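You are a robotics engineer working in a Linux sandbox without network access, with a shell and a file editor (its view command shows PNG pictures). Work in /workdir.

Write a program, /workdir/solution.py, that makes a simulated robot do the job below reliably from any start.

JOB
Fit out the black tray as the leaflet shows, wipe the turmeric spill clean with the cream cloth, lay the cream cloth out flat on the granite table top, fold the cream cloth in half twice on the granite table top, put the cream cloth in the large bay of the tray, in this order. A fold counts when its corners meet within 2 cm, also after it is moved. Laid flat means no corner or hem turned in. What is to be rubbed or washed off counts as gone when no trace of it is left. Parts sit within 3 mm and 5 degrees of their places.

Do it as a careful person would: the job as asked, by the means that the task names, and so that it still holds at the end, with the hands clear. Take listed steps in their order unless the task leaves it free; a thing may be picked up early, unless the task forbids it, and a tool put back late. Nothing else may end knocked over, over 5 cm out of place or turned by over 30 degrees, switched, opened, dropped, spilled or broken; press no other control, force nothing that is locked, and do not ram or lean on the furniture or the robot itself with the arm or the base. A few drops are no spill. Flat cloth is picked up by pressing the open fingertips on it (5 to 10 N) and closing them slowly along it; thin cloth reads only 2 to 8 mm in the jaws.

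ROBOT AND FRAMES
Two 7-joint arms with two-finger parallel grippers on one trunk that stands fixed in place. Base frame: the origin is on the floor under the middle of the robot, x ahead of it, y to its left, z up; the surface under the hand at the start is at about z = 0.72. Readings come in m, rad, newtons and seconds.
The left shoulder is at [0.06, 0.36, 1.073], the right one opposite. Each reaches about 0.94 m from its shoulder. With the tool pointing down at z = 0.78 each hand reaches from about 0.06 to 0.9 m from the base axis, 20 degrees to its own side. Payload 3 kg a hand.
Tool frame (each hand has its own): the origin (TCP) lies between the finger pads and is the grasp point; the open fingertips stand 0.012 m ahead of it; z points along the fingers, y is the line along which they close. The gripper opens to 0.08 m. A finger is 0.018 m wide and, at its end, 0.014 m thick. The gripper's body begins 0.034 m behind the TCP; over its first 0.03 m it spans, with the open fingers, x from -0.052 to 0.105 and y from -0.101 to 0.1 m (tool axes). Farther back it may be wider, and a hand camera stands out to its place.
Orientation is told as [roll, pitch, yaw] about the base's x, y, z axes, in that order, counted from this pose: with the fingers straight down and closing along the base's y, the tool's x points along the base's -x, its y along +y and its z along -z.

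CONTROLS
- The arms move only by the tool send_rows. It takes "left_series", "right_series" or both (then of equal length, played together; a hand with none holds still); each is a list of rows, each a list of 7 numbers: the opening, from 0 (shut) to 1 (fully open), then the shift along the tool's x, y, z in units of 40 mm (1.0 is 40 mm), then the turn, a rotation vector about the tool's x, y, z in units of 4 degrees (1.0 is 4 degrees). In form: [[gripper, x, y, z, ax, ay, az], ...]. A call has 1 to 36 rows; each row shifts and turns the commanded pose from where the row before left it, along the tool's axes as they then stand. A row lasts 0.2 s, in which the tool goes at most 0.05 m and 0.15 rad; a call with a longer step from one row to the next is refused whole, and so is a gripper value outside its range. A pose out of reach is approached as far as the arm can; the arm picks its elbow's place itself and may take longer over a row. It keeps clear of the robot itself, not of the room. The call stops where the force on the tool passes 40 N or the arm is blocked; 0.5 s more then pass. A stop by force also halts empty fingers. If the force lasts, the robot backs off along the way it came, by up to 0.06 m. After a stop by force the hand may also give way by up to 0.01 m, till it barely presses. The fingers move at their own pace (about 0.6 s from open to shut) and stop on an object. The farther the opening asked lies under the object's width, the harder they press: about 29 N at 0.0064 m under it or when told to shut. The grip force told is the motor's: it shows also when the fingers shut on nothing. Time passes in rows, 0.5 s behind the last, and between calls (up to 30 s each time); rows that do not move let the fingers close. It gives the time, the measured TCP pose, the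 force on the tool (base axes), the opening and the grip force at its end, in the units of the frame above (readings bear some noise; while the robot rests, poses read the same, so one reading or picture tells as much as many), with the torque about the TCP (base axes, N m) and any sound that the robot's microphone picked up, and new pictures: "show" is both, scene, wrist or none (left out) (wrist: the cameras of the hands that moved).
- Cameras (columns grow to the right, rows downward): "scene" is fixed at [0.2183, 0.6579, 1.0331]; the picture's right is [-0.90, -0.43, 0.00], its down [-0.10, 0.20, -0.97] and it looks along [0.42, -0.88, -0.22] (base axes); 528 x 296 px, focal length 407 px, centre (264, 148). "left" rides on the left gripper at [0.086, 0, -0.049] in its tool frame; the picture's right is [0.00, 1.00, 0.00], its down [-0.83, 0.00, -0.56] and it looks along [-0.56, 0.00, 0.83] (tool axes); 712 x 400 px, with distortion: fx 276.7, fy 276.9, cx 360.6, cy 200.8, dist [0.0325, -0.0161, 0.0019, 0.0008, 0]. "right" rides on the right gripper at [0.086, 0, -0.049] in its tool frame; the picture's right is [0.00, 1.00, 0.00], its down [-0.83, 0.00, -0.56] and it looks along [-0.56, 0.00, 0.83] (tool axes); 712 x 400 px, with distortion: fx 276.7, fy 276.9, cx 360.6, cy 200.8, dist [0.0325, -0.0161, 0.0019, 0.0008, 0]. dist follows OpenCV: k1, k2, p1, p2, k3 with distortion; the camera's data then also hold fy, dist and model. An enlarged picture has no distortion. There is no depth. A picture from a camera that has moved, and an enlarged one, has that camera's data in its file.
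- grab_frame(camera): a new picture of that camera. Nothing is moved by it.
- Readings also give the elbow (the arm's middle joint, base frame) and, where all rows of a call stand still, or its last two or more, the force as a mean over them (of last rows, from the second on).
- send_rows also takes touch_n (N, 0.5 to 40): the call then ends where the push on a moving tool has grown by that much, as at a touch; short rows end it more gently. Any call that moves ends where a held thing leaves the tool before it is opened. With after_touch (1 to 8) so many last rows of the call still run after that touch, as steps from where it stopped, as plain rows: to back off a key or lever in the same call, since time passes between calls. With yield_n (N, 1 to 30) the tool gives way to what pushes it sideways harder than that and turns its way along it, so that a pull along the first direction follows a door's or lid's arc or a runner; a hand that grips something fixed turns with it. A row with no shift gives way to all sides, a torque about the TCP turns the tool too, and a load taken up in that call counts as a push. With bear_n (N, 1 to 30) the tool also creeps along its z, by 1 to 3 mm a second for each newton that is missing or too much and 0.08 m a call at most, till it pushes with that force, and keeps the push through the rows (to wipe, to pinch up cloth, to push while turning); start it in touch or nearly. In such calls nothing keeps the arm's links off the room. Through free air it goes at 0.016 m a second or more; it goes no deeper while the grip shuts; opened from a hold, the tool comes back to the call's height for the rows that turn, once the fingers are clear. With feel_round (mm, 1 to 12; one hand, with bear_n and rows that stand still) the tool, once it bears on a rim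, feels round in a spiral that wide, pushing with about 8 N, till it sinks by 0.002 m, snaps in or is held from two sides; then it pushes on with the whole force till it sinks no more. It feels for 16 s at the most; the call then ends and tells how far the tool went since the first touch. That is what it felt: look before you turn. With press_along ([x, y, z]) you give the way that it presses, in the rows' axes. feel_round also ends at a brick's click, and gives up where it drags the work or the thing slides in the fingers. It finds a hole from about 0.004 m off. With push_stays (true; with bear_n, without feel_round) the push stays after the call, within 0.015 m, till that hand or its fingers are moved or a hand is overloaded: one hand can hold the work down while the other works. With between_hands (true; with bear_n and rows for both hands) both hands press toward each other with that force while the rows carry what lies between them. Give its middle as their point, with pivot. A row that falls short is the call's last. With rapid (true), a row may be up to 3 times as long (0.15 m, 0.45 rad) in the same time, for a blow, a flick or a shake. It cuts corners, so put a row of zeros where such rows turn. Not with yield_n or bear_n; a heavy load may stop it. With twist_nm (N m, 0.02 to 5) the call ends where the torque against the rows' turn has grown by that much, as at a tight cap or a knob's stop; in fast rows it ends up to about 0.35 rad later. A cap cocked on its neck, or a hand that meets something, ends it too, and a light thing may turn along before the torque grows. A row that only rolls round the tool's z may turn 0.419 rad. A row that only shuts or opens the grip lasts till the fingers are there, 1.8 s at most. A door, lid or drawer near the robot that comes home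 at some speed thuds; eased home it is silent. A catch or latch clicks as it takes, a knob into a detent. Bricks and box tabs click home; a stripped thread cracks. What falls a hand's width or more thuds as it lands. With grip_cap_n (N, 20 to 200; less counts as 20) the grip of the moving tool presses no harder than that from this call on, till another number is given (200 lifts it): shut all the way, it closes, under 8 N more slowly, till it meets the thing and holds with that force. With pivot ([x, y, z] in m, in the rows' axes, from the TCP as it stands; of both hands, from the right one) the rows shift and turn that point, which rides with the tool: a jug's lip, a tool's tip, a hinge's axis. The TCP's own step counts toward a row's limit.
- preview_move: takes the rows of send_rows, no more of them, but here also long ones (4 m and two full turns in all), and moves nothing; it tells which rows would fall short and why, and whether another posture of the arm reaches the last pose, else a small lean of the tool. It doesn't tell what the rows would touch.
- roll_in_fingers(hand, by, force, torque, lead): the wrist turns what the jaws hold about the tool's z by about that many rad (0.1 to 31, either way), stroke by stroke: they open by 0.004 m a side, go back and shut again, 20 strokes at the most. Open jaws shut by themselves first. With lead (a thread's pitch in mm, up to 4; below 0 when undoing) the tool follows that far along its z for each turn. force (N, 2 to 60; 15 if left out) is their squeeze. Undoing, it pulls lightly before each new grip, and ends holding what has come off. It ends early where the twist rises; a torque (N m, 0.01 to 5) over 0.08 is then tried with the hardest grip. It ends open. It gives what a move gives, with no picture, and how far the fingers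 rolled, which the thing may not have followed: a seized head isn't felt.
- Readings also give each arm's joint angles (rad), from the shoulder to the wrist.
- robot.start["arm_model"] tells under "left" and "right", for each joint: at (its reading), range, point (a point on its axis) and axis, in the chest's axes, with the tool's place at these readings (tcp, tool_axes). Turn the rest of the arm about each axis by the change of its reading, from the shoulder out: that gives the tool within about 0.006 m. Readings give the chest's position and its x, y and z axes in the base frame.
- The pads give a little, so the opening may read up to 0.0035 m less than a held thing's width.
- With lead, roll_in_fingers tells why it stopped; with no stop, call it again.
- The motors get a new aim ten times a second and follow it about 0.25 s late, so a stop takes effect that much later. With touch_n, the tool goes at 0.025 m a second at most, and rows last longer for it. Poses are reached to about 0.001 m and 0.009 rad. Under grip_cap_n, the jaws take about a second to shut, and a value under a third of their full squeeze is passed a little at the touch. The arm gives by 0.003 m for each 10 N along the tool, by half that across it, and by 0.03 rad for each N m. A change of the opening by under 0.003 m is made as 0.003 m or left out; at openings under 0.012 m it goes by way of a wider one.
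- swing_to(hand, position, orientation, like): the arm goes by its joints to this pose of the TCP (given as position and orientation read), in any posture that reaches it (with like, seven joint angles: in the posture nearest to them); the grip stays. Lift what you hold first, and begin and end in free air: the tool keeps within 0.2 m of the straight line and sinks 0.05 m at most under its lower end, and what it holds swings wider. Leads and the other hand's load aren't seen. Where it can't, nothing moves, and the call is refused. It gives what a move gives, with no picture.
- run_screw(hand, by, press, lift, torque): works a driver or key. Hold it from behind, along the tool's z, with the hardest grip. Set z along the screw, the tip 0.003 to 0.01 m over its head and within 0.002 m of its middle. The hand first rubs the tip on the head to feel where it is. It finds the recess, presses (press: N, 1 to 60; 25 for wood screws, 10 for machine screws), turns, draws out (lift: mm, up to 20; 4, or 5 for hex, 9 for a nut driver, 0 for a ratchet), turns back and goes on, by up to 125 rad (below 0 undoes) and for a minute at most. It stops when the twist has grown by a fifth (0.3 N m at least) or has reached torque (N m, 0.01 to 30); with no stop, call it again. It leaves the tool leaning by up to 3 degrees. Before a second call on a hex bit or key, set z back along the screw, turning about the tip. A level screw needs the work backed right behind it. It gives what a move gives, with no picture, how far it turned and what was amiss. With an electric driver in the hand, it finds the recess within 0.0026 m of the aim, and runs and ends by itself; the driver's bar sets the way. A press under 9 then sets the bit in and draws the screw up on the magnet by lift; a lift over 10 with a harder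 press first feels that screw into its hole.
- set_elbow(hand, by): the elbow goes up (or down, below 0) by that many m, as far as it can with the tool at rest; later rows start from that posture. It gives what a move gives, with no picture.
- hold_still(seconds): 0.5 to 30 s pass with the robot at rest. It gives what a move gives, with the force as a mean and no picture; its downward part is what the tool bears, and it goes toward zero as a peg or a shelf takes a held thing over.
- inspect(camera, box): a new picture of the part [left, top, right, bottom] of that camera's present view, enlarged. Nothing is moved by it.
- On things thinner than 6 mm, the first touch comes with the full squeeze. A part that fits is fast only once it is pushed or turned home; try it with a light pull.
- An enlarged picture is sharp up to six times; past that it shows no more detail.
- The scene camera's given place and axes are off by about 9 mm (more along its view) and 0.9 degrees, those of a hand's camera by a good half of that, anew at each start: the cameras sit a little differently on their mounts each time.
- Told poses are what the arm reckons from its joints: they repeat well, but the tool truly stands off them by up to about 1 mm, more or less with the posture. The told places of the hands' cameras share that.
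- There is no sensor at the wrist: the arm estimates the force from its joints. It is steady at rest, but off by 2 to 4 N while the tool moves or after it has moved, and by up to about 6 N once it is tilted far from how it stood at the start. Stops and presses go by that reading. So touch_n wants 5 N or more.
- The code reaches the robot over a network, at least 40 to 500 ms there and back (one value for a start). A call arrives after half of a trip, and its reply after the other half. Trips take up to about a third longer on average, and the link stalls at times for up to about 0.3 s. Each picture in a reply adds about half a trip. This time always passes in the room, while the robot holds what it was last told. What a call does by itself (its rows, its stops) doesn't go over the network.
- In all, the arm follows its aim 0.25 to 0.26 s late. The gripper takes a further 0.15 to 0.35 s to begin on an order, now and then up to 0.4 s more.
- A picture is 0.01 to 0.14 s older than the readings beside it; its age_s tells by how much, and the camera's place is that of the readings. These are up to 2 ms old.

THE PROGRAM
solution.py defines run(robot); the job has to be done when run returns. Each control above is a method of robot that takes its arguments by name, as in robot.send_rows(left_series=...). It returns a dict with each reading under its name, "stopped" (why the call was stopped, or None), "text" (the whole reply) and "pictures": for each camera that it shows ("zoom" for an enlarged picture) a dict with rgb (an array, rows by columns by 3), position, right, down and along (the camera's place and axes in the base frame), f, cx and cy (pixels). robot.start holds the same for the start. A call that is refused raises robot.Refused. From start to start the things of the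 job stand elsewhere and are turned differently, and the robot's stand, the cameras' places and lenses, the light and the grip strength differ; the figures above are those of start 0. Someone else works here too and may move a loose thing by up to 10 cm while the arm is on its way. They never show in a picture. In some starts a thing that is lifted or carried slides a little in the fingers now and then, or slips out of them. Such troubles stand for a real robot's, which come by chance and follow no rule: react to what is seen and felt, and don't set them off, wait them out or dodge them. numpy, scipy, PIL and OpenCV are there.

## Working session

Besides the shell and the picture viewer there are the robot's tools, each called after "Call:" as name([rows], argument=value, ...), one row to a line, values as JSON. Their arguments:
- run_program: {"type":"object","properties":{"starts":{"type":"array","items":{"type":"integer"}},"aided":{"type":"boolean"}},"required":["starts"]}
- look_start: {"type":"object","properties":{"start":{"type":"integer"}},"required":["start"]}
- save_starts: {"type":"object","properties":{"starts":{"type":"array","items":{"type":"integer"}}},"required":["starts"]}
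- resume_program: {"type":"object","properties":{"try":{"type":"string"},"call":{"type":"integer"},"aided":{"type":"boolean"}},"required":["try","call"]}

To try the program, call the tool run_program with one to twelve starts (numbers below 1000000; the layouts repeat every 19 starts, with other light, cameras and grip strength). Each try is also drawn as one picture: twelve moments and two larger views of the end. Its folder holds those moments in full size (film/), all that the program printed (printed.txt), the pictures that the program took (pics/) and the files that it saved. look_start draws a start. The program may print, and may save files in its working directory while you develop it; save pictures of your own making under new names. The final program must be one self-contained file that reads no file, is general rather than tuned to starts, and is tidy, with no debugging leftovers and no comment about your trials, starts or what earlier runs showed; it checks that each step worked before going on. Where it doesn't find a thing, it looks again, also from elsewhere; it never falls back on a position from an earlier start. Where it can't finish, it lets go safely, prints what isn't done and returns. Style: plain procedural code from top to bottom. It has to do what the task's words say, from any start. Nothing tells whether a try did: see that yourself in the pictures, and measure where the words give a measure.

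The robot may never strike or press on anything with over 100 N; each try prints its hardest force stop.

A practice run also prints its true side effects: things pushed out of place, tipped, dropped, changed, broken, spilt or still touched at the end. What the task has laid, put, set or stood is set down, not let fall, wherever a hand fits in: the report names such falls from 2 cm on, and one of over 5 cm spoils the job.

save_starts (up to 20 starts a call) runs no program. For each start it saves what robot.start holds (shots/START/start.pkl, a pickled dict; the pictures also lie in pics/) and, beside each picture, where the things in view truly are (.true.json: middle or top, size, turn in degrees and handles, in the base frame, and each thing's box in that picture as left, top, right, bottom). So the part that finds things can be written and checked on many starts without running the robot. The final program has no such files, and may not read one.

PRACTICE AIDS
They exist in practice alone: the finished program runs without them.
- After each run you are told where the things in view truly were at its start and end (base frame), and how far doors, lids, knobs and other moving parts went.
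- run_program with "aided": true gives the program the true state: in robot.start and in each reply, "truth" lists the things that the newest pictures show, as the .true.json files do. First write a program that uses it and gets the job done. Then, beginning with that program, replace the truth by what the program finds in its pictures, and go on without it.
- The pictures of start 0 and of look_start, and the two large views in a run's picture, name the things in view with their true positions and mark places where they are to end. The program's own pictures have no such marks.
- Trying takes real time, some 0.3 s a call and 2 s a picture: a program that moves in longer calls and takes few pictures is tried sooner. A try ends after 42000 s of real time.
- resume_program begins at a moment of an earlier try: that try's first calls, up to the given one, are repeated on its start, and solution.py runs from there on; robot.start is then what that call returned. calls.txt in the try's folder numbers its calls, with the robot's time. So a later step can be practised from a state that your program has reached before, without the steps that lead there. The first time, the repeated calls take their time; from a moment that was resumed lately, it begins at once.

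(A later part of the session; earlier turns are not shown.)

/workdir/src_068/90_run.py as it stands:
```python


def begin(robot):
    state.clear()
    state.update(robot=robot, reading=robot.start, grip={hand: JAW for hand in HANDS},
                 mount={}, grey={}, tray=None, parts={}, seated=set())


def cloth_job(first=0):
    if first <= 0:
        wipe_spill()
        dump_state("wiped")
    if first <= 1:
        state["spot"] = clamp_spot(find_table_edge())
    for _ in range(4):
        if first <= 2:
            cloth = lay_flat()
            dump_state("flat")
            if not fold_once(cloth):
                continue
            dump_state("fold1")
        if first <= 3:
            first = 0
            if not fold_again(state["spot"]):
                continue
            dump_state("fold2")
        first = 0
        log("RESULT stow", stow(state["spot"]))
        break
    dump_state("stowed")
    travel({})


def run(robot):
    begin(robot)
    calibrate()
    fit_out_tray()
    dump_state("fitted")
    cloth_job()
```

```bash
cd /workdir && cat src/20_find.py
```

```text
# ---------------------------------------------------------------- finding rigid things

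# For each part: its size, how deep the fingertips take it, its seat in the tray's frame, and
# how far off the seat it may look. The pins centre the rack and the ring centres the tub.
# The tray's frame lies on the table under its middle, with x pointing to the small bay.
PARTS = {
    "rack": {"size": (0.110, 0.052, 0.028), "depth": 0.008,
             "seat": (0.115, 0.037, 0.004), "play": 0.0035},
    "tub": {"size": (0.052, 0.052, 0.044), "depth": 0.015,
            "seat": (0.115, -0.063, 0.004), "play": 0.0035},
    "scourer": {"size": (0.095, 0.050, 0.020), "depth": 0.014,
                "seat": (0.115, 0.037, 0.032), "play": 0.0022},
}
TRAY_SIZE = np.array([0.32, 0.21, 0.026])
TRAY_RIM = np.array([0.1587, 0.104, 0.023])
LARGE_BAY, BAY_SIZE = np.array([-0.0425, 0.0, 0.004]), np.array([0.229, 0.202])
PARTITION = 0.0735
PINS = np.array([[0.115, 0.077, 0.015], [0.115, -0.003, 0.015]])
RING, RING_RADIUS = np.array([0.115, -0.063, 0.014]), 0.0308
LEAFLET_HALF, LEAFLET_SLOPE, LEAFLET_DEPTH, LEAFLET_HEIGHT = 0.21, 0.5, 0.195, 0.265

# Hue range in degrees, least saturation, least brightness.
COLOURS = {"rack": (40, 56, 0.45, 0.25), "tub": (66, 100, 0.38, 0.6),
           "scourer": (104, 150, 0.28, 0.12), "red": (335, 368, 0.45, 0.25)}


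def hsv_of(rgb):
    return np.moveaxis(cv2.cvtColor(blur(rgb, 0.8), cv2.COLOR_RGB2HSV), 2, 0)


def coloured(rgb, name):
    hue, saturation, value = hsv_of(rgb)
    low, high, least_saturation, least_value = COLOURS[name]
    return ((hue - low) % 360 < high - low) & (saturation > least_saturation) & (value > least_value)


def frame_on_table(xy, yaw):
    return at(xy, TABLE), spin(yaw)


def placed(frame, points):
    return frame[0] + np.asarray(points) @ frame[1].T


def within(frame, points):
    return (np.asarray(points) - frame[0]) @ frame[1]


def circle(radius, z=0.0, count=48):
    angles = np.arange(count) * 2 * np.pi / count
    return np.c_[radius * np.cos(angles), radius * np.sin(angles), np.full(count, z)]


def standing_box(size, margin=0.0):
    half = np.array(size[:2]) / 2 + margin
    return box_corners((-half[0], -half[1], 0), (half[0], half[1], size[2] + margin))


def find_leaflet(views):
    """The frame at the middle of the leaflet's front edge, with x pointing into it."""
    grid = make_grid((0.87, 0.0), (0.15, 0.6), 0.002)
    edge = np.zeros(grid["shape"], bool)
    for view in views:
        rgb, seen = top_view(view, grid)
        _, saturation, value = hsv_of(rgb)
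        white = morph(seen & (value > 1.4) & (saturation < 0.125), cv2.MORPH_CLOSE, 1)
        for patch in blobs(white, 600):
            edge |= patch & (np.cumsum(patch, 0) == 1) & np.roll(seen, 2, 0)
    edge = to_world(grid, np.argwhere(edge.T)[:, ::-1])
    lines = [np.polyfit((a[1], b[1]), (a[0], b[0]), 1)
             for a in edge[::10] for b in edge[::10] if b[1] - a[1] > 0.1]
    edge = max((edge[abs(np.polyval(line, edge[:, 1]) - edge[:, 0]) < 0.004] for line in lines),
               key=len, default=edge[:0])
    edge = max((edge[abs(edge[:, 1] - y) < LEAFLET_HALF + 0.01] for y in edge[:, 1]),
               key=len, default=edge)
    if len(edge) < 100 or np.ptp(edge[:, 1]) < 1.7 * LEAFLET_HALF:
        return None
    slope, offset = np.polyfit(edge[:, 1], edge[:, 0], 1)
    middle = (edge[0, 1] + edge[-1, 1]) / 2
    return frame_on_table((slope * middle + offset - 0.003, middle), -np.arctan(slope))


def leaflet_shade(view, margin=0.0):
    corners = [(x, side * (LEAFLET_HALF + margin), z) for side in (1, -1) for x, z in
               ((-margin, 0), (LEAFLET_DEPTH + margin, 0),
                (LEAFLET_SLOPE * LEAFLET_HEIGHT - margin, LEAFLET_HEIGHT + margin))]
    return silhouette(view, placed(state["leaflet"], corners))


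def leaflet_gap(points):
    """How far each point lies outside the leaflet and its stand."""
    x, y, z = np.moveaxis(within(state["leaflet"], points), -1, 0)
    front = (LEAFLET_SLOPE * z - x) / np.hypot(1, LEAFLET_SLOPE)
    return np.max([front, abs(y) - LEAFLET_HALF - 0.005, z - LEAFLET_HEIGHT], axis=0)


def box_gap(frame, size, points):
    """How far each point lies outside a box that stands on a frame."""
    half = np.array(size) / 2
    return (abs(within(frame, points) - half * UP) - half).max(-1)


def wall_gap(points):
    """How far each point lies from the table top and from the tray's rim and partition."""
    x, y, z = within(state["tray"], points).T
    outside = np.maximum(abs(x) - TRAY_RIM[0], abs(y) - TRAY_RIM[1])
    sideways = np.minimum(abs(outside), np.maximum(abs(x - PARTITION), outside)) - 0.004
    return np.minimum(np.maximum(sideways, z - 0.0215), z)


def seat_of(name):
    return placed(state["tray"], PARTS[name]["seat"]), state["tray"][1] @ spin(np.pi / 2)


def level_under(position):
    """The height of what a part would stand on at some place: the rack, the tray or the table."""
    point = at(position, TABLE + 0.01)
    if state["tray"] is None or box_gap(state["tray"], TRAY_SIZE, point) > 0:
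        return TABLE
    on_rack = "rack" in state["seated"] and box_gap(seat_of("rack"), PARTS["rack"]["size"], point) < 0
    return seat_of("scourer" if on_rack else "rack")[0][2]


def brightness(view, points):
    rgb, seen = sample(view, np.asarray(points)[None])
    return np.where(seen[0], rgb[0].mean(1), np.nan)


def find_tray(view):
    """The tray's frame, roughly, from its dark outline and the ring or rack in its small bay."""
    grid = make_grid((0.62, -0.15), (0.38, 0.65), 0.002)
    rgb, seen = top_view(view, grid, TABLE + 0.018)
    _, saturation, value = hsv_of(rgb)
    dark = (value < 0.62) & (saturation < 0.3)
    mask = dark | (saturation > 0.3) if state["seated"] else dark
    mask = ndimage.binary_fill_holes(morph(mask & seen, cv2.MORPH_CLOSE, 2))
    for patch in blobs(morph(mask, cv2.MORPH_OPEN, 12), 10000):
        centre, sides, angle = cv2.minAreaRect(np.argwhere(patch).astype(np.float32))
        misfit = np.abs(np.sort(sides)[::-1] * grid["step"] - TRAY_SIZE[:2]).max()
        if misfit > 0.045 or dark[patch & ~morph(patch, cv2.MORPH_ERODE, 3)].mean() < 0.55:
            continue
        yaw = np.radians(angle + (90 if sides[0] < sides[1] else 0))
        frames = [frame_on_table(to_world(grid, centre), yaw + turn) for turn in (0, np.pi)]
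        if state["seated"]:
            to_rack = (np.argwhere(coloured(rgb, "rack") & patch) - centre).sum(0)
            return max(frames, key=lambda frame: frame[1][:2, 0] @ to_rack)
        disc = RING + np.vstack([circle(radius) for radius in np.arange(0.01, 0.034, 0.002)])
        ridges = {**view, "rgb": cv2.morphologyEx(view["rgb"], cv2.MORPH_TOPHAT, np.ones((7, 7)))}
        return max(frames, key=lambda frame: np.nansum(brightness(ridges, placed(frame, disc)) ** 2))
    return None


def refine_tray(view, tray):
    """The tray's frame from a close view of its pins and ring."""
    grid = make_grid(placed(tray, PINS[1]), 0.15, 0.0005)
    rgb, seen = top_view(view, grid, TABLE + PINS[0, 2])
    grey = np.log(np.clip(rgb.mean(2), 0.25, 1.0))
    radii = np.hypot(*(np.indices((151, 151)) - 75)) * grid["step"]

    def contrast(light, dark):
        kernel = light / light.sum() - dark / dark.sum()
        return np.where(seen, cv2.filter2D(grey, -1, kernel.astype(np.float32)), -1)

    def peak(score, near, radius):
        close = np.linalg.norm(grid_points(grid) - near[:2], axis=2) < radius
        best = score[close].max()
        top = blobs(close & (score > 0.9 * best)) if best > 0.15 else []
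        return to_world(grid, np.argwhere(top[0]).mean(0)) if top else None

    ring_score = contrast(abs(radii - RING_RADIUS + 0.001) < 0.001,
                          abs(radii - RING_RADIUS - 0.001) < 0.001)
    pin_score = contrast(radii < 0.0035, abs(radii - 0.0055) < 0.0015)
    ring = peak(ring_score, placed(tray, RING), 0.025)
    if ring is None:
        return None
    shift = at(ring - placed(tray, RING)[:2], 0)
    pins = [peak(pin_score, placed(tray, pin) + shift, 0.012) for pin in PINS]
    if any(pin is None for pin in pins):
        return None
    found = np.array(pins + [cast(view, project(view, at(ring, TABLE + PINS[0, 2])),
                                  TABLE + RING[2])[0, :2]])
    model = np.vstack([PINS, RING])
    yaw = heading(found[0] - found[2]) - np.pi / 2
    origins = found - (model @ spin(yaw).T)[:, :2]
    log("tray", origins, np.degrees(yaw))
    if np.abs(origins - origins.mean(0)).max() > 0.002:
        return None
    return frame_on_table(origins.mean(0), yaw)


def tray_by_rack(view, tray):
    """The tray's frame from the rack, once that hides the pins."""
    seat = placed(tray, PARTS["rack"]["seat"])
    rack = find_part(view, "rack", seat[2])
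    return rack and (at(tray[0] + 0.7 * (rack[0] - seat), TABLE), tray[1])


def rim_gaps(view, tray, slack):
    """How far the dark edge lies outside the tray's rim at points round it, and how each
    of these gaps changes as the tray is shifted and turned."""
    offsets = np.arange(-slack, slack, 0.0004)
    rates, gaps = [], []
    for along, out, side in ((0, 1, 1), (0, 1, -1), (1, 0, 1), (1, 0, -1)):
        normal = side * np.eye(3)[out]
        if within(tray, view["position"]) @ normal > TRAY_RIM[out]:
            continue
        rim = np.tile((normal + UP) * TRAY_RIM, (60, 1))
        rim[:, along] = np.linspace(-1, 1, 60) * (TRAY_RIM[along] - 0.025)
        rgb, seen = sample(view, placed(tray, rim[:, None] + offsets[:, None] * normal))
        grey = np.log(np.clip(ndimage.gaussian_filter(rgb.max(2), (0.8, 1.5)), 0.25, 0.9))
        rising = np.gradient(grey, axis=1)
        edges = ((rising == ndimage.maximum_filter1d(rising, 13)) & (rising > 0.04)
                 & (ndimage.minimum_filter1d(grey, 17) < np.log(0.42))
                 & ndimage.minimum_filter1d(seen, 9, mode="constant"))
        for point, edge in zip(rim, edges):
            if edge.any():
                rates.append([normal[0], normal[1], left_of(point) @ normal[:2]])
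                gaps.append(offsets[edge][-1])
    return np.reshape(rates, (-1, 3)), np.array(gaps)


def fit_rim(view, tray):
    """The tray's frame from a view above it; None if its rim is not near the given frame."""
    for slack in (0.022, 0.007):
        rates, gaps = rim_gaps(view, tray, slack)
        if len(gaps) < 20:
            return None
        change = np.zeros(3)
        for scale in (0.005, 0.002, 0.0007):
            change = least_squares(lambda c: rates @ c - gaps, change, loss="cauchy", f_scale=scale).x
        tray = placed(tray, at(change, 0)), tray[1] @ spin(change[2])
    agree = abs(rates @ change - gaps) < 0.0015
    log("rim", tray[0], round(np.degrees(heading(tray[1][:, 0])), 2), abs(rates[agree, :2]).sum(0), len(gaps))
    return tray if agree.mean() > 0.6 and abs(rates[agree, :2]).sum(0).min() >= 8 else None


def tray_in_place(view):
    """Whether a view from above the tray shows its rim about where it was."""
    rates, gaps = rim_gaps(view, state["tray"], 0.008)
    log("in place", abs(rates[:, :2]).sum(0))
    return abs(rates[:, :2]).sum(0).min() >= 6


def part_model(name, view, frame):
    """Points whose outline is that of the part's coloured patch."""
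    if name == "rack":
        return standing_box(PARTS[name]["size"])
    if name == "scourer":
        round_off = 0.004
        core = standing_box(np.array(PARTS[name]["size"]) - 2 * round_off) + round_off * UP
        ball = [unit(step - 1) for step in np.indices((3, 3, 3)).reshape(3, -1).T]
        return (core[:, None] + round_off * np.array(ball)).reshape(-1, 3)
    # The soap lies a little under the tub's rim, which hides its near side.
    radius, rim, soap = 0.023, PARTS[name]["size"][2], 0.040
    eye = within(frame, view["position"])
    visible = [rim * UP]
    for level, other in ((rim, soap), (soap, rim)):
        points = circle(radius, level, 72)
        crossing = eye + (points - eye) * (other - eye[2]) / (level - eye[2])
        visible.append(points[np.linalg.norm(crossing[:, :2], axis=1) <= radius])
    return np.vstack(visible)


def fit_outline(view, patch, model, frame, freedom):
    """Shift and turn a frame, by about `freedom` at most, till its model covers the patch."""
    ways = circle(1.0, count=72)[:, :2]
    pixels = np.argwhere(patch & ~morph(patch, cv2.MORPH_ERODE, 1) | patch & border(patch))[:, ::-1]
    spans = pixels @ ways.T
    outermost = pixels[spans.argmax(0)]
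    hidden = morph(~view["clear"] | border(patch), cv2.MORPH_DILATE, 3)
    cut = hidden[outermost[:, 1], outermost[:, 0]]
    top = model[:, 2].max() * UP
    spread = np.r_[freedom, 0.5]

    def moved(change):
        axes = frame[1] @ Rotation.from_rotvec(change[3:6]).as_matrix()
        return placed(frame, top + change[:3]) - axes @ top, axes

    def misfit(change):
        gap = (project(view, placed(moved(change), model)) @ ways.T).max(0) + change[6] - spans.max(0)
        return np.r_[np.where(cut, np.minimum(gap, 0), gap), change / spread]

    fit = least_squares(misfit, np.zeros(7), x_scale=spread, loss="soft_l1",
                        bounds=(-4 * spread, 4 * spread))
    result = moved(fit.x)
    metres_per_pixel = np.linalg.norm(result[0] - view["position"]) / view["matrix"][0, 0]
    return result, float(np.sqrt(np.mean(fit.fun[:72] ** 2)) * metres_per_pixel), cut.mean()


def border(image):
    return np.pad(np.zeros(np.array(image.shape[:2]) - 2, bool), 1, constant_values=True)


def patches_of(view, mask):
    mask = morph(mask & view["clear"], cv2.MORPH_CLOSE, 2)
    return blobs(morph(mask, cv2.MORPH_OPEN, 1), 120)


def part_guesses(view, mask, name, level):
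    """The patches of a mask that are not on the leaflet, each with a rough frame for the part."""
    for patch in patches_of(view, mask):
        points = cast(view, np.argwhere(patch)[:, ::-1], level + PARTS[name]["size"][2])[:, :2]
        centre, sides, angle = cv2.minAreaRect(points.astype(np.float32))
        if leaflet_shade(view)[patch].all() and within(state["leaflet"], at(centre, 0))[0] > -0.02:
            continue
        yaw = 0 if name == "tub" else np.radians(angle + (90 if sides[0] < sides[1] else 0))
        if 0.5 < max(sides) / PARTS[name]["size"][0] < 2.3:
            yield patch, (at(centre, level), spin(yaw))


def find_part(view, name, level=TABLE, least=0.004):
    """The frame under a part that stands upright on about the given level."""
    best, freedom = None, (0.03, 0.03, 1e-5, 1e-4, 1e-4, 1e-4 if name == "tub" else 0.3)
    for patch, frame in part_guesses(view, coloured(view["rgb"], name), name, level):
        frame, error, cut = fit_outline(view, patch, part_model(name, view, frame), frame, freedom)
        log("  part", name, frame[0], round(np.degrees(heading(frame[1][:, 0])), 1), round(error * 1000, 2), round(cut, 2))
        if error < least and cut < 0.35:
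            best, least = frame, error
    return best


def soap_misfit(view, patch, frame):
    """The share of the tub's patch where soap shows but should not, or the other way round."""
    mouth = placed(frame, circle(0.023, PARTS["tub"]["size"][2], 12))
    facing = (view["position"] - mouth[0]) @ frame[1][:, 2] > 0
    return np.mean((coloured(view["rgb"], "tub") != (silhouette(view, mouth) & facing))[patch])


def white_guesses(view):
    """Like part_guesses, for the tub's whole body: it shows soap and has a sharp outline."""
    _, saturation, value = hsv_of(view["rgb"])
    soap = coloured(view["rgb"], "tub")
    for level in (0.85, 1.2, 1.7):
        mask = morph(soap | (value > level) & (saturation < 0.4), cv2.MORPH_CLOSE, 2)
        for patch, guess in part_guesses(view, morph(mask, cv2.MORPH_OPEN, 3), "tub", TABLE + 0.01):
            inner, outer = (patch ^ morph(patch, way, 4) for way in (cv2.MORPH_ERODE, cv2.MORPH_DILATE))
            if soap[patch].mean() > 0.02 and value[inner].mean() > 1.4 * value[outer].mean():
                yield patch, guess


def find_fallen(view, name):
    """The frame of a part that has fallen and leans on something, or of the tub on its side."""
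    if name == "tub":
        guesses, slants = white_guesses(view), (0.5, np.pi / 2)
        model = np.vstack([circle(0.0225), circle(0.026, PARTS[name]["size"][2])])
    else:
        guesses, slants = part_guesses(view, coloured(view["rgb"], name), name, TABLE + 0.01), (0.4,)
        model = part_model(name, view, None)
    best, least, middle = None, 0.002, model.mean(0)
    for patch, guess in guesses:
        for slant, yaw in itertools.product(slants, np.arange(4) * np.pi / 2):
            axes = guess[1] @ Rotation.from_euler("yz", (slant, yaw)).as_matrix()
            centre, freedom = placed(guess, middle), [0.02] * 3 + [0.25] * 3
            if slant > 1:
                centre[2], freedom = level_under(centre) + 0.026, (1e-5, 0.02, 0.02, 0.4, 1e-4, 1e-4)
            frame = centre - axes @ middle, axes
            for _ in range(2):
                frame, error, cut = fit_outline(view, patch, model, frame, freedom)
            error += 0.006 * soap_misfit(view, patch, frame) if name == "tub" else 0
            rests = -0.02 < placed(frame, model)[:, 2].min() - TABLE < 0.05
            if error < least and cut < 0.35 and rests and (slant > 1 or frame[1][2, 2] > 0.35):
                best, least = frame, error
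    log("  fallen", name, best and (placed(best, middle), best[1][:, 2]), round(least * 1000, 2))
    return best
```

```bash
cd /workdir && cat src/40_see.py src/90_run.py
```

```text
# ---------------------------------------------------------------- seeing cloth, spill and edge

SHEET = np.array([0.354, 0.279])        # the cloth, laid out
CLOTH_TOP = TABLE + 0.003
MAP = make_grid((0.58, 0.05), (0.39, 0.81), 0.0015)
CORNER_SIGNS = np.array([[1, 1], [-1, 1], [-1, -1], [1, -1]])


def warmth(rgb):
    """Cream, red and turmeric are warm; the granite, its shadows and its glare are not."""
    return rgb[..., 0] - rgb[..., 2]


def cloth_cells(view):
    """Which cells of the map a view shows as cloth, which as its red band, and which at all."""
    bare = {**view, "rgb": np.where(leaflet_shade(view, 0.004)[..., None], np.float32(1), view["rgb"])}
    rgb, seen = top_view(bare, MAP, CLOTH_TOP)
    red = coloured(rgb, "red") & seen
    rgb = blur(rgb, 0.8)
    warm = seen & (warmth(rgb) > 0.07 + 0.04 * rgb[..., 2])
    sure = morph(red | warm & (rgb[..., 2] > 1.35) & (warmth(rgb) > 0.19), cv2.MORPH_OPEN, 1)
    return warm & morph(sure, cv2.MORPH_DILATE, 5), red, seen


def largest_sheet(cells):
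    """The largest patch of cloth, with its black stripes filled in."""
    patches = blobs(morph(morph(cells, cv2.MORPH_CLOSE, 10), cv2.MORPH_OPEN, 1), 2000)
    return ndimage.binary_fill_holes(patches[0]) if patches else None


def middle_of(cells):
    points = to_world(MAP, np.argwhere(cells))
    return (points.min(0) + points.max(0)) / 2


def note_cloth(views):
    mask = largest_sheet(np.any([cloth_cells(view)[0] for view in views], axis=0))
    state["cloth"] = None if mask is None else middle_of(mask)


def look_down_on(spot, height=0.32):
    """A picture from above a spot on the table, by the hand on that side."""
    hand = "left" if spot[1] > 0.0 else "right"
    position, axes = at(spot, TABLE + height), tool(0, 0.3)
    position[0] = np.clip(position[0], 0.4, state["leaflet"][0][0] - 0.06)
    while not reachable(hand, position, axes) and position[0] > 0.4:
        position[:2] += 0.01 * unit(shoulder(hand)[:2] - position[:2])
    unwind()
    state["grip"][hand] = JAW
    travel({hand: (position, axes)})
    return look(hand)


def scan_cloth():
    """The cloth's outline, from as many views above it as it takes to see all of it."""
    places = [(0.55, 0.25), (0.55, -0.15), (0.5, 0.55), (0.7, 0.3), (0.55, -0.45)]
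    spot, mask = state["cloth"], None
    found, red, seen = np.zeros((3, *MAP["shape"]), bool)
    for _ in range(5):
        news = cloth_cells(look_down_on(places.pop(0) if spot is None else spot))
        found, red, seen = [old | new & ~seen for old, new in zip((found, red, seen), news)]
        mask, spot = largest_sheet(found), None
        if mask is None:
            continue
        cuts = blobs(morph(mask, cv2.MORPH_DILATE, 3) & ~seen, 4)
        if not cuts:
            break
        spot = middle_of(cuts[0])
    if mask is None:
        raise RuntimeError("the cloth was not found")
    state["cloth"] = middle_of(mask)
    return describe_cloth(mask, red)


def describe_cloth(mask, red):
    contour = max(cv2.findContours(mask.astype(np.uint8), cv2.RETR_EXTERNAL,
                                   cv2.CHAIN_APPROX_NONE)[0], key=len)
    inside, outside = (cv2.distanceTransform(cells.astype(np.uint8), cv2.DIST_L2, 5)
                       for cells in (mask, ~mask))
    return {"outline": to_world(MAP, contour[:, 0, ::-1]), "depth": (inside - outside) * MAP["step"],
            "centre": to_world(MAP, np.argwhere(mask).mean(0)),
            "red": to_world(MAP, np.argwhere(red & mask))}


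def depth_in(cloth, points):
    """How far points lie inside the cloth's outline."""
    cells = to_cells(MAP, np.reshape(points, (-1, 2)))
    return ndimage.map_coordinates(cloth["depth"], cells.T, order=1, mode="nearest")


def cloth_in_place(cloth, hand):
    """Whether a hand that hovers over the cloth still sees it where it was."""
    view = look(hand)
    found, _, seen = cloth_cells(view)
    distance = np.linalg.norm(grid_points(MAP) - view["position"][:2], axis=2)
    slant = distance / (view["position"][2] - TABLE)
    gone = ~morph(found | ~seen, cv2.MORPH_DILATE, 8) & (cloth["depth"] > 0.002 + 0.004 * slant)
    come = found & (cloth["depth"] < -0.01 - 0.025 * slant) & (cloth["depth"] > -0.11)
    log("unmoved", [int(np.sum(c & (slant < 2.2))) for c in (gone, come)])
    return np.sum((gone | come) & (slant < 2.2)) * MAP["step"] ** 2 < 0.0005


def outermost(points, way, band=0.002):
    """The middle of those points that reach farthest in a direction."""
    reach = points @ unit(way)
    return points[reach > reach.max() - band].mean(0) + 0.002 * unit(way)


def corners_of(cloth, yaw):
    """The outline's four corners, anticlockwise from the one ahead and to the left of a yaw."""
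    return np.array([outermost(cloth["outline"], way) for way in CORNER_SIGNS @ spin(yaw)[:2, :2].T])


def spot_corner(hand, corner, way):
    """Where a hand's camera now shows a corner that lay about there and points that way."""
    points = to_world(MAP, np.argwhere(cloth_cells(look(hand))[0]))
    points = points[np.linalg.norm(points - corner, axis=1) < 0.045]
    return outermost(points, way) if len(points) > 50 else corner


def spot_hem(hand, corner):
    """The y at which a hand's camera shows the right-hand hem that runs ahead from a corner."""
    grid = make_grid(corner + (0.025, 0), (0.012, 0.04), 0.0005)
    warm = warmth(top_view(look(hand), grid, CLOTH_TOP)[0]).mean(0)
    return to_world(grid, (0, np.sum(warm < (2 * warm[0] + warm[-1]) / 3)))[1]


def fit_sheet(cloth):
    """The yaw of the open sheet that best explains an outline, and where its corners would be."""
    best, most = None, -np.inf
    for yaw in np.radians(np.arange(0, 180, 1.5)):
        axes = spin(yaw)[:2, :2]
        outline, red = cloth["outline"][::2] @ axes, cloth["red"][::66] @ axes
        for signs in CORNER_SIGNS:
            centre = signs * (np.percentile(outline * signs, 97, axis=0) - SHEET / 2)
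            outside = (abs(outline - centre) - SHEET / 2).max(1)
            score = (np.exp(-(outside / 0.012) ** 2).sum() - 3 * np.sum(outside > 0.025)
                     + np.sum(abs(red[:, 1] - centre[1]) < 0.035))
            if score > most:
                best, most = (yaw, (centre + CORNER_SIGNS * SHEET / 2) @ axes.T), score
    return best


def shortfall(cloth, corner):
    """How far the outline stays back from where a corner should be, and the way out to it."""
    ways = circle(1.0, count=120)[:, :2]
    gaps = ways @ corner - (cloth["outline"] @ ways.T).max(0)
    return gaps.max(), ways[gaps.argmax()]


def bluntness(cloth, corner):
    """How far a corner falls short of the point where the hems beside it would meet."""
    first = np.linalg.norm(cloth["outline"] - corner, axis=1).argmin()
    outline = np.roll(cloth["outline"], -first, axis=0)
    normals, levels = [], []
    for half in np.array_split(outline, 2):
        hem = half[abs(np.linalg.norm(half - corner, axis=1) - 0.06) < 0.03]
        normals.append(np.linalg.svd(hem - hem.mean(0))[2][1])
        levels.append(normals[-1] @ hem.mean(0))
    return -depth_in(cloth, np.linalg.lstsq(np.array(normals), levels, rcond=None)[0])[0]


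def folded_yaw(cloth):
    """The direction from a folded cloth's open side to the red band on its first crease."""
    angle = np.radians(cv2.minAreaRect(cloth["outline"].astype(np.float32))[2])
    to_red = cloth["red"].sum(0) - len(cloth["red"]) * cloth["centre"]
    return max(angle + np.arange(4) * np.pi / 2, key=lambda yaw: direction(yaw) @ to_red)


def find_stain(view, spot, half, faintest):
    """The points of bare table round a spot that are tinted with turmeric."""
    cloth = morph(morph(cloth_cells(view)[0], cv2.MORPH_CLOSE, 10), cv2.MORPH_DILATE, 10)
    points = np.dstack([grid_points(MAP), np.full(MAP["shape"], TABLE)])
    tray = placed(state["tray"], standing_box(TRAY_SIZE * [1, 1, 2], 0.012))
    clear = view["clear"] & ~leaflet_shade(view, 0.015) & ~silhouette(view, tray)
    rgb, seen = sample({**view, "clear": clear}, points)
    bare = morph(seen, cv2.MORPH_ERODE, 3) & ~cloth & (abs(points[..., :2] - spot) < half).all(2)
    tint = blur(warmth(rgb) / np.maximum(rgb.mean(2), 1), 1.5)
    stained = bare & (tint > np.median(tint[bare]) + faintest)
    log("stain", stained.sum(), bare.sum(), np.percentile(tint[bare], [0, 1, 50, 99, 99.9, 100]))
    return points[morph(stained, cv2.MORPH_OPEN, 1)][:, :2]


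def find_table_edge():
    """The y of the table's left edge: only the top looks the same from two places."""
    grid = make_grid((0.47, 0.65), (0.08, 0.3), 0.001)
    edge, speckles = 0.6, []
    for x, back in ((0.45, 0.12), (0.51, 0.05), (0.47, 0.05), (0.51, 0.02), (0.46, 0.03)):
        travel({"left": (np.array([x, edge - back, TABLE + 0.17]), tool(0, 0.3))})
        rgb, seen = top_view(look("left"), grid)
        ripple = np.gradient(blur(np.log(rgb.mean(2) + 0.01), 1), axis=0)
        speckles.append(ripple.clip(-0.02, 0.02) * seen)
        if len(speckles) > 1:
            a, b = speckles[-2:]
            likeness = (a * b).sum(0) / np.sqrt((a * a).sum(0) * (b * b).sum(0) + 1e-12)
            best = np.percentile(likeness, 90)
            before, edge = edge, to_world(grid, (0, np.cumsum(likeness - 0.4 * best).argmax() + 1))[1]
            log("edge", edge, best)
            if len(speckles) > 2 and abs(edge - before) < 0.01 and best > 0.25:
                return edge
    raise RuntimeError("the table's edge was not found")


# ---------------------------------------------------------------- the job

def run(robot):
    state.clear()
    state.update(robot=robot, reading=robot.start, grip={hand: JAW for hand in HANDS},
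                 mount={}, grey={}, tray=None, parts={}, seated=set(), fallen={})
    to_do = {"look round": calibrate, "fit out the tray": fit_out_tray, "wipe the spill": wipe_spill,
             "lay out and fold the cloth": fold_cloth, "put the cloth in the bay": stow}
    try:
        for name, step in list(to_do.items()):
            step()
            del to_do[name]
            dump_state(dict(fit_out_tray="fitted", wipe_spill="wiped", fold_cloth="fold2", stow="stowed").get(step.__name__, "begun"))
        print("The job is done.")
    except (RuntimeError, ValueError, robot.Refused) as trouble:
        log(_tb.format_exc())
        print(f"Stopped, because {trouble}. Not done: {'; '.join(to_do)}.")
        for hand in HANDS:
            if state["grip"][hand] == 0 and opening(hand) > 0.001:
                set_down(hand)
    park(*HANDS)
```

```bash
cd /workdir && cat src/50_cloth.py
```

```text
# ---------------------------------------------------------------- handling the cloth

STROKE = TABLE + TIP + 0.005            # TCP height at which the fingertips catch a flap


def room():
    """The x of the leaflet's front and the y of the tray's left side."""
    front = placed(state["leaflet"], [(0, side * LEAFLET_HALF, 0) for side in (1, -1)])
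    return front[:, 0].min(), placed(state["tray"], standing_box(TRAY_SIZE))[:, 1].max()


def has_room(point):
    """Whether the hands can work all round a point on the table."""
    front, tray_side = room()
    return 0.42 < point[0] < front - 0.2 and tray_side + 0.2 < point[1] < 0.4


def press_margin(hand, points):
    """How well a hand can press on all of some points; below zero it cannot."""
    spans = np.linalg.norm(np.array(points) - shoulder(hand)[:2], axis=1)
    return min(0.785 - spans.max(), 0.3 * (spans.min() - 0.33))


def best_hand(points):
    return max(HANDS, key=lambda hand: press_margin(hand, points))


def come_down(cloth, spots, height=TABLE + TIP + 0.006):
    """Lower hands to their spots (xy, axes, opening), unless the cloth has been moved."""
    for hand, (_, _, width) in spots.items():
        state["grip"][hand] = width
    if not travel({hand: (at(xy, HOVER), axes) for hand, (xy, axes, _) in spots.items()}):
        return False
    return cloth_in_place(cloth, next(iter(spots))) and follow(
        {hand: [(at(xy, height), axes)] for hand, (xy, axes, _) in spots.items()}, 0.08, settle=1)


def within_reach(hand, point):
    home = shoulder(hand)[:2]
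    return home + (point - home) * min(1, 0.775 / np.linalg.norm(point - home))


def slide_cloth(cloth, route, width=0.06, force=8):
    """Press two fingertips on the cloth and take it along a route of (xy, turn so far)."""
    hand = best_hand([xy for xy, _ in route])
    bearing = heading((route[0][0] + route[-1][0]) / 2 - shoulder(hand)[:2])
    axes = tool(bearing - SIDE[hand] * np.pi / 4 - route[-1][1] / 2)
    if not come_down(cloth, {hand: (route[0][0], axes, width)}):
        return False
    play({hand: [pose(hand)] * 5}, bear_n=force)
    height = pose(hand)[0][2]
    arrived = follow({hand: [(at(xy, height), spin(turn) @ axes) for xy, turn in route[1:]]},
                     speed=0.12, bear_n=force)
    state["cloth"] = pose(hand)[0][:2] + spin(route[-1][1])[:2, :2] @ (state["cloth"] - route[0][0])
    return arrived


def shift_cloth(cloth, mark, goal, turn):
    """Slide the cloth so that a mark on it comes to a goal, or as near as one hand can."""
    start = cloth["centre"]
    if depth_in(cloth, start)[0] < 0.045:
        start = to_world(MAP, np.unravel_index(cloth["depth"].argmax(), MAP["shape"]))
    start = np.maximum(start, (0, room()[1] + 0.06))
    end = goal + spin(turn)[:2, :2] @ (start - mark)
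    if press_margin(best_hand([start, end]), [start, end]) < 0:
        end = np.array([0.55, 0.05])
    home = shoulder(best_hand([start, end]))[:2]
    halfway = (start + end) / 2 - home
    halfway *= max(1, min(0.46 / np.linalg.norm(halfway), 1 + 0.4 * np.linalg.norm(end - start)))
    width = np.clip(2 * depth_in(cloth, start)[0] - 0.05, 0.0, 0.06)
    slide_cloth(cloth, [(start, 0), (home + halfway, turn / 2), (end, turn)], width)


def stroke_open(cloth, way, depth):
    """Sweep the fingertips outward under a turned-in corner."""
    fold = outermost(cloth["outline"], way, 0.012)
    start, end = fold - (depth + 0.005) * way, fold + 0.8 * depth * way
    hand = best_hand([start, end])
    yaw = easy_yaw(hand, fold, heading(way))
    if come_down(cloth, {hand: (start, tool(yaw), 0.004)}, STROKE):
        move(hand, at(end, STROKE), speed=0.12)
        state["cloth"] = state["cloth"] + 0.5 * depth * way


def bar(stations, speed=0.2, **options):
    """Move both hands as the ends of a bar, through stations (middle, z, way, span, lean)."""
    return follow({hand: [(at(middle + SIDE[hand] * span / 2 * left_of(direction(way)), z),
                           tipped(tool(way - SIDE[hand] * np.pi / 2), direction(way), lean))
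                          for middle, z, way, span, lean in stations] for hand in HANDS},
                  speed, **options)


def bar_now():
    left, right = (pose(hand)[0][:2] for hand in HANDS)
    return (left + right) / 2, heading(left - right) - np.pi / 2, np.linalg.norm(left - right)


def swing_cloth(cloth, goal, turn):
    """Slide and turn the open cloth with both hands, which leaves no ripples in it."""
    span, way = 0.22, -turn / 2
    spots = {hand: (cloth["centre"] + SIDE[hand] * span / 2 * left_of(direction(way)),
                    tool(way - SIDE[hand] * np.pi / 2), 0.04) for hand in HANDS}
    if (depth_in(cloth, [xy for xy, _, _ in spots.values()]).min() < 0.035
            or min(press_margin(hand, [spots[hand][0]]) for hand in HANDS) < 0):
        shift_cloth(cloth, cloth["centre"], goal, turn)
    elif come_down(cloth, spots):
        play({hand: [pose(hand)] * 5 for hand in HANDS}, bear_n=8)
        bar([(cloth["centre"] + share * (goal - cloth["centre"]), pose("left")[0][2],
              way + share * turn, span, 0) for share in np.arange(1, 7) / 6], speed=0.12, bear_n=8)
        state["cloth"] = goal


def pinch_up(cloth, spots, height=TABLE + TIP + 0.006):
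    """Pinch up the cloth with some hands at their spots (xy, axes, opening); all or none."""
    if not come_down(cloth, spots, height):
        return False
    width = max(map(opening, spots))
    play({hand: [pose(hand)] * 6 for hand in spots}, bear_n=8, grip_cap_n=200)
    for _ in range(3):
        if set_jaws(spots, 0.0, rows=int(max(map(opening, spots)) / 0.006) + 2, bear_n=8):
            break
    log("WIDTH", *map(opening, spots))
    if all(map(holds_cloth, spots)):
        follow({hand: [(pose(hand)[0] + 0.015 * UP, pose(hand)[1])] for hand in spots}, speed=0.06)
    log("WIDTH", *map(opening, spots))
    if all(map(holds_cloth, spots)):
        return True
    set_jaws(spots, width, rows=1)
    return False


def pinch_corners(cloth, left, right, inset, ahead, width):
    """Pinch up the cloth beside two corners, so far ahead of them."""
    across = unit(left - right)
    return pinch_up(cloth, {hand: (corner - SIDE[hand] * inset * across - ahead * left_of(across),
                                   tool(heading(-SIDE[hand] * across)), width)
                            for hand, corner in zip(HANDS, (left, right))})


def lay_down():
    """Set down whatever the hands still hold of the cloth, drawing it out as it sinks."""
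    holding = [hand for hand in HANDS if holds_cloth(hand)]
    if holding:
        x, _, z = pose(holding[0])[0]
        step = np.array([np.clip(room()[0] - 0.16 - x, 0, z - STROKE), 0, STROKE + 0.02 - z])
        follow({hand: [(pose(hand)[0] + step, pose(hand)[1])] for hand in holding}, speed=0.15)
        state["cloth"] = pose(holding[0])[0][:2] - step[:2] / 2
    set_jaws(HANDS, 0.05, rows=1)


def hang_and_drape():
    """Let the cloth hang open from both hands, then draw it out on the table, held hem first."""
    middle, way, span = bar_now()
    top = np.array([min(0.75, room()[0] - 0.08), middle[1]])
    stations = [(middle + 0.08 * direction(way), TABLE + 0.16, way, span, 0)]
    for back, height, lean in ((0.04, 0.36, 0), (0, 0.36, 0), (0.04, 0.325, 0), (0.12, 0.27, 0),
                               (0.31, 0.06, 0.5), (0.345, 0.04, 0.5), (0.345, 0.1, 0.25)):
        stations.append((top - (back, 0), TABLE + height, 0, span + 0.002, lean))
    if bar(stations[:3], settle=4) and bar(stations[3:-1], settle=1):
        set_jaws(HANDS, 0.05, rows=1)
        bar(stations[-1:], speed=0.12)
        state["cloth"] = top - (0.2, 0)
    else:
        lay_down()


# ---------------------------------------------------------------- wiping

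def plan_wipe(cloth, low, high):
    """Where to press on the cloth and how to turn it, so that it stays clear of everything
    while that point goes over a box on the table."""
    front, tray_side = room()
    points = to_world(MAP, 7 * np.argwhere(cloth["depth"][::7, ::7] > 0.55 * cloth["depth"].max()))
    options = []
    for turn in np.linspace(-1.6, 1.6, 17):
        reach = (cloth["outline"][::6] - points[:, None]) @ spin(turn)[:2, :2].T
        excess = np.c_[high[0] + reach[..., 0].max(1) - front + 0.02,
                       (0.29, tray_side + 0.02) - low - reach.min(1)]
        costs = (5 * excess.clip(0).sum(1) + np.linalg.norm(points - cloth["centre"], axis=1)
                 + 0.01 * abs(turn))
        options.append((costs.min(), points[costs.argmin()], turn))
    log("wipe plan", min(options, key=lambda option: option[0]), cloth["centre"], low, high)
    return min(options, key=lambda option: option[0])[1:]


def scrub(low, high):
    """Rub the cloth to and fro over a box on the table, then slide it off to the left."""
    xs = np.linspace(low[0], high[0], int((high[0] - low[0]) / 0.02) + 2)
    lanes = [np.array([x, y]) for x in xs for y in (high[1], low[1], high[1])]
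    hand = "left" if press_margin("left", lanes) > 0 else best_hand(lanes)
    aside = within_reach(hand, np.array([0.56, high[1] + 0.17]))
    for _ in range(5):
        cloth = scan_cloth()
        press, turn = plan_wipe(cloth, low, high)
        if press_margin(hand, [press]) < 0:
            shift_cloth(cloth, press, (lanes[0] + aside) / 2, turn)
        elif slide_cloth(cloth, [(press, 0)] + [(xy, turn) for xy in lanes + [aside]], 0.03, 15):
            return
    raise RuntimeError("the cloth could not be rubbed over the spill")


def wipe_spill():
    for spot in ((0.58, room()[1] + 0.22), (0.6, 0.25), (0.6, -0.25), (0.42, 0.0)):
        stain = find_stain(look_down_on(spot), spot, (0.2, 0.3), 0.12)
        if len(stain) > 100:
            break
    else:
        raise RuntimeError("the spill was not found")
    stain = stain[np.linalg.norm(stain - np.median(stain, axis=0), axis=1) < 0.12]
    spot, half = (stain.min(0) + stain.max(0)) / 2, np.ptp(stain, axis=0) / 2 + 0.04
    for _ in range(4):
        scrub(stain.min(0) - 0.015, stain.max(0) + 0.015)
        stain = find_stain(look_down_on(spot, 0.18), spot, half, 0.07)
        if not len(stain):
            return
    raise RuntimeError("traces of the spill are left")


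# ---------------------------------------------------------------- laying the cloth flat

def work_place():
    """Where the open cloth can be turned right round."""
    front, tray_side = room()
    return np.array([min(0.585, front - 0.26), max(0.1, tray_side + 0.3)])


def lies_flat(cloth, yaw):
    """Whether the cloth shows sides of full length and four sharp corners."""
    corners = corners_of(cloth, yaw)
    sides = np.linalg.norm(corners - np.roll(corners, -1, axis=0), axis=1)
    log("flat", np.round(1000 * (sides - np.tile(SHEET, 2))), (sides > 0.15).all() and np.round([1000 * bluntness(cloth, c) for c in corners]), corners.round(3).tolist())
    return ((sides > np.tile(SHEET, 2) - 0.018).all()
            and max(bluntness(cloth, corner) for corner in corners) < 0.0115)


def open_by_hem(cloth, yaw, ideal, may_stroke):
    """Take one step toward hanging the cloth by its best hem; tells which step it was."""
    front, tray_side = room()
    corners = corners_of(cloth, yaw)
    lacks = [shortfall(cloth, corner) for corner in ideal]
    turns = [wrap(np.pi / 2 - heading(ideal[i - 1] - ideal[i])) for i in range(4)]
    right = min(range(4), key=lambda i: max(lacks[i - 1][0], lacks[i][0], 0.02)
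                + 0.04 * (i % 2) + 0.002 * abs(turns[i]))
    hem, turn = (ideal[right - 1] + ideal[right]) / 2, turns[right]
    goal = np.array([min(0.47, front - 0.375), max(0.04, tray_side + 0.24)])
    depth, way = max(lacks[right - 1], lacks[right], key=lambda lack: lack[0])
    wide_open = max(lack for lack, _ in lacks) < 0.1
    if depth > 0.035 and may_stroke and has_room(outermost(cloth["outline"], way, 0.012)):
        stroke_open(cloth, way, min(depth + 0.01, 0.1))
        return "stroke"
    if abs(turn) > (0.35 if wide_open else 1.7):
        swing_cloth(cloth, work_place(), np.clip(turn, -1.75, 1.75))
    elif np.abs((hem - goal) * (1, 0.5)).max() > 0.025 or abs(turn) > 0.35:
        if wide_open:
            swing_cloth(cloth, goal + spin(turn)[:2, :2] @ (cloth["centre"] - hem), turn)
        else:
            shift_cloth(cloth, hem, goal, turn)
    elif pinch_corners(cloth, *spread_apart(corners[right - 1], corners[right]), 0.016, 0.028, 0.045):
        hang_and_drape()
        return "drape"
    return None


def spread_apart(left, right):
    """Two points, moved apart if need be so that there is room for both hands."""
    more = max(0, 0.16 - np.linalg.norm(left - right)) / 2 * unit(left - right)
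    return left + more, right - more


def lay_flat():
    """Open the cloth out, its length across the robot's front; gives its outline."""
    strokes = 0
    for _ in range(24):
        cloth = scan_cloth()
        yaw, ideal = fit_sheet(cloth)
        turn = wrap(np.pi / 2 - yaw + 0.3, np.pi) - 0.3
        log("sheet", cloth["centre"], yaw, [round(shortfall(cloth, c)[0], 3) for c in ideal], strokes)
        if not lies_flat(cloth, yaw):
            step = open_by_hem(cloth, yaw, ideal, strokes < 2)
            strokes = 0 if step == "drape" else strokes + (step == "stroke")
        elif np.abs((cloth["centre"] - work_place()) * (1, 0.6)).max() > 0.025 or abs(turn) > 0.18:
            swing_cloth(cloth, work_place(), turn)
        else:
            return cloth
    raise RuntimeError("the cloth would not lie flat")
```

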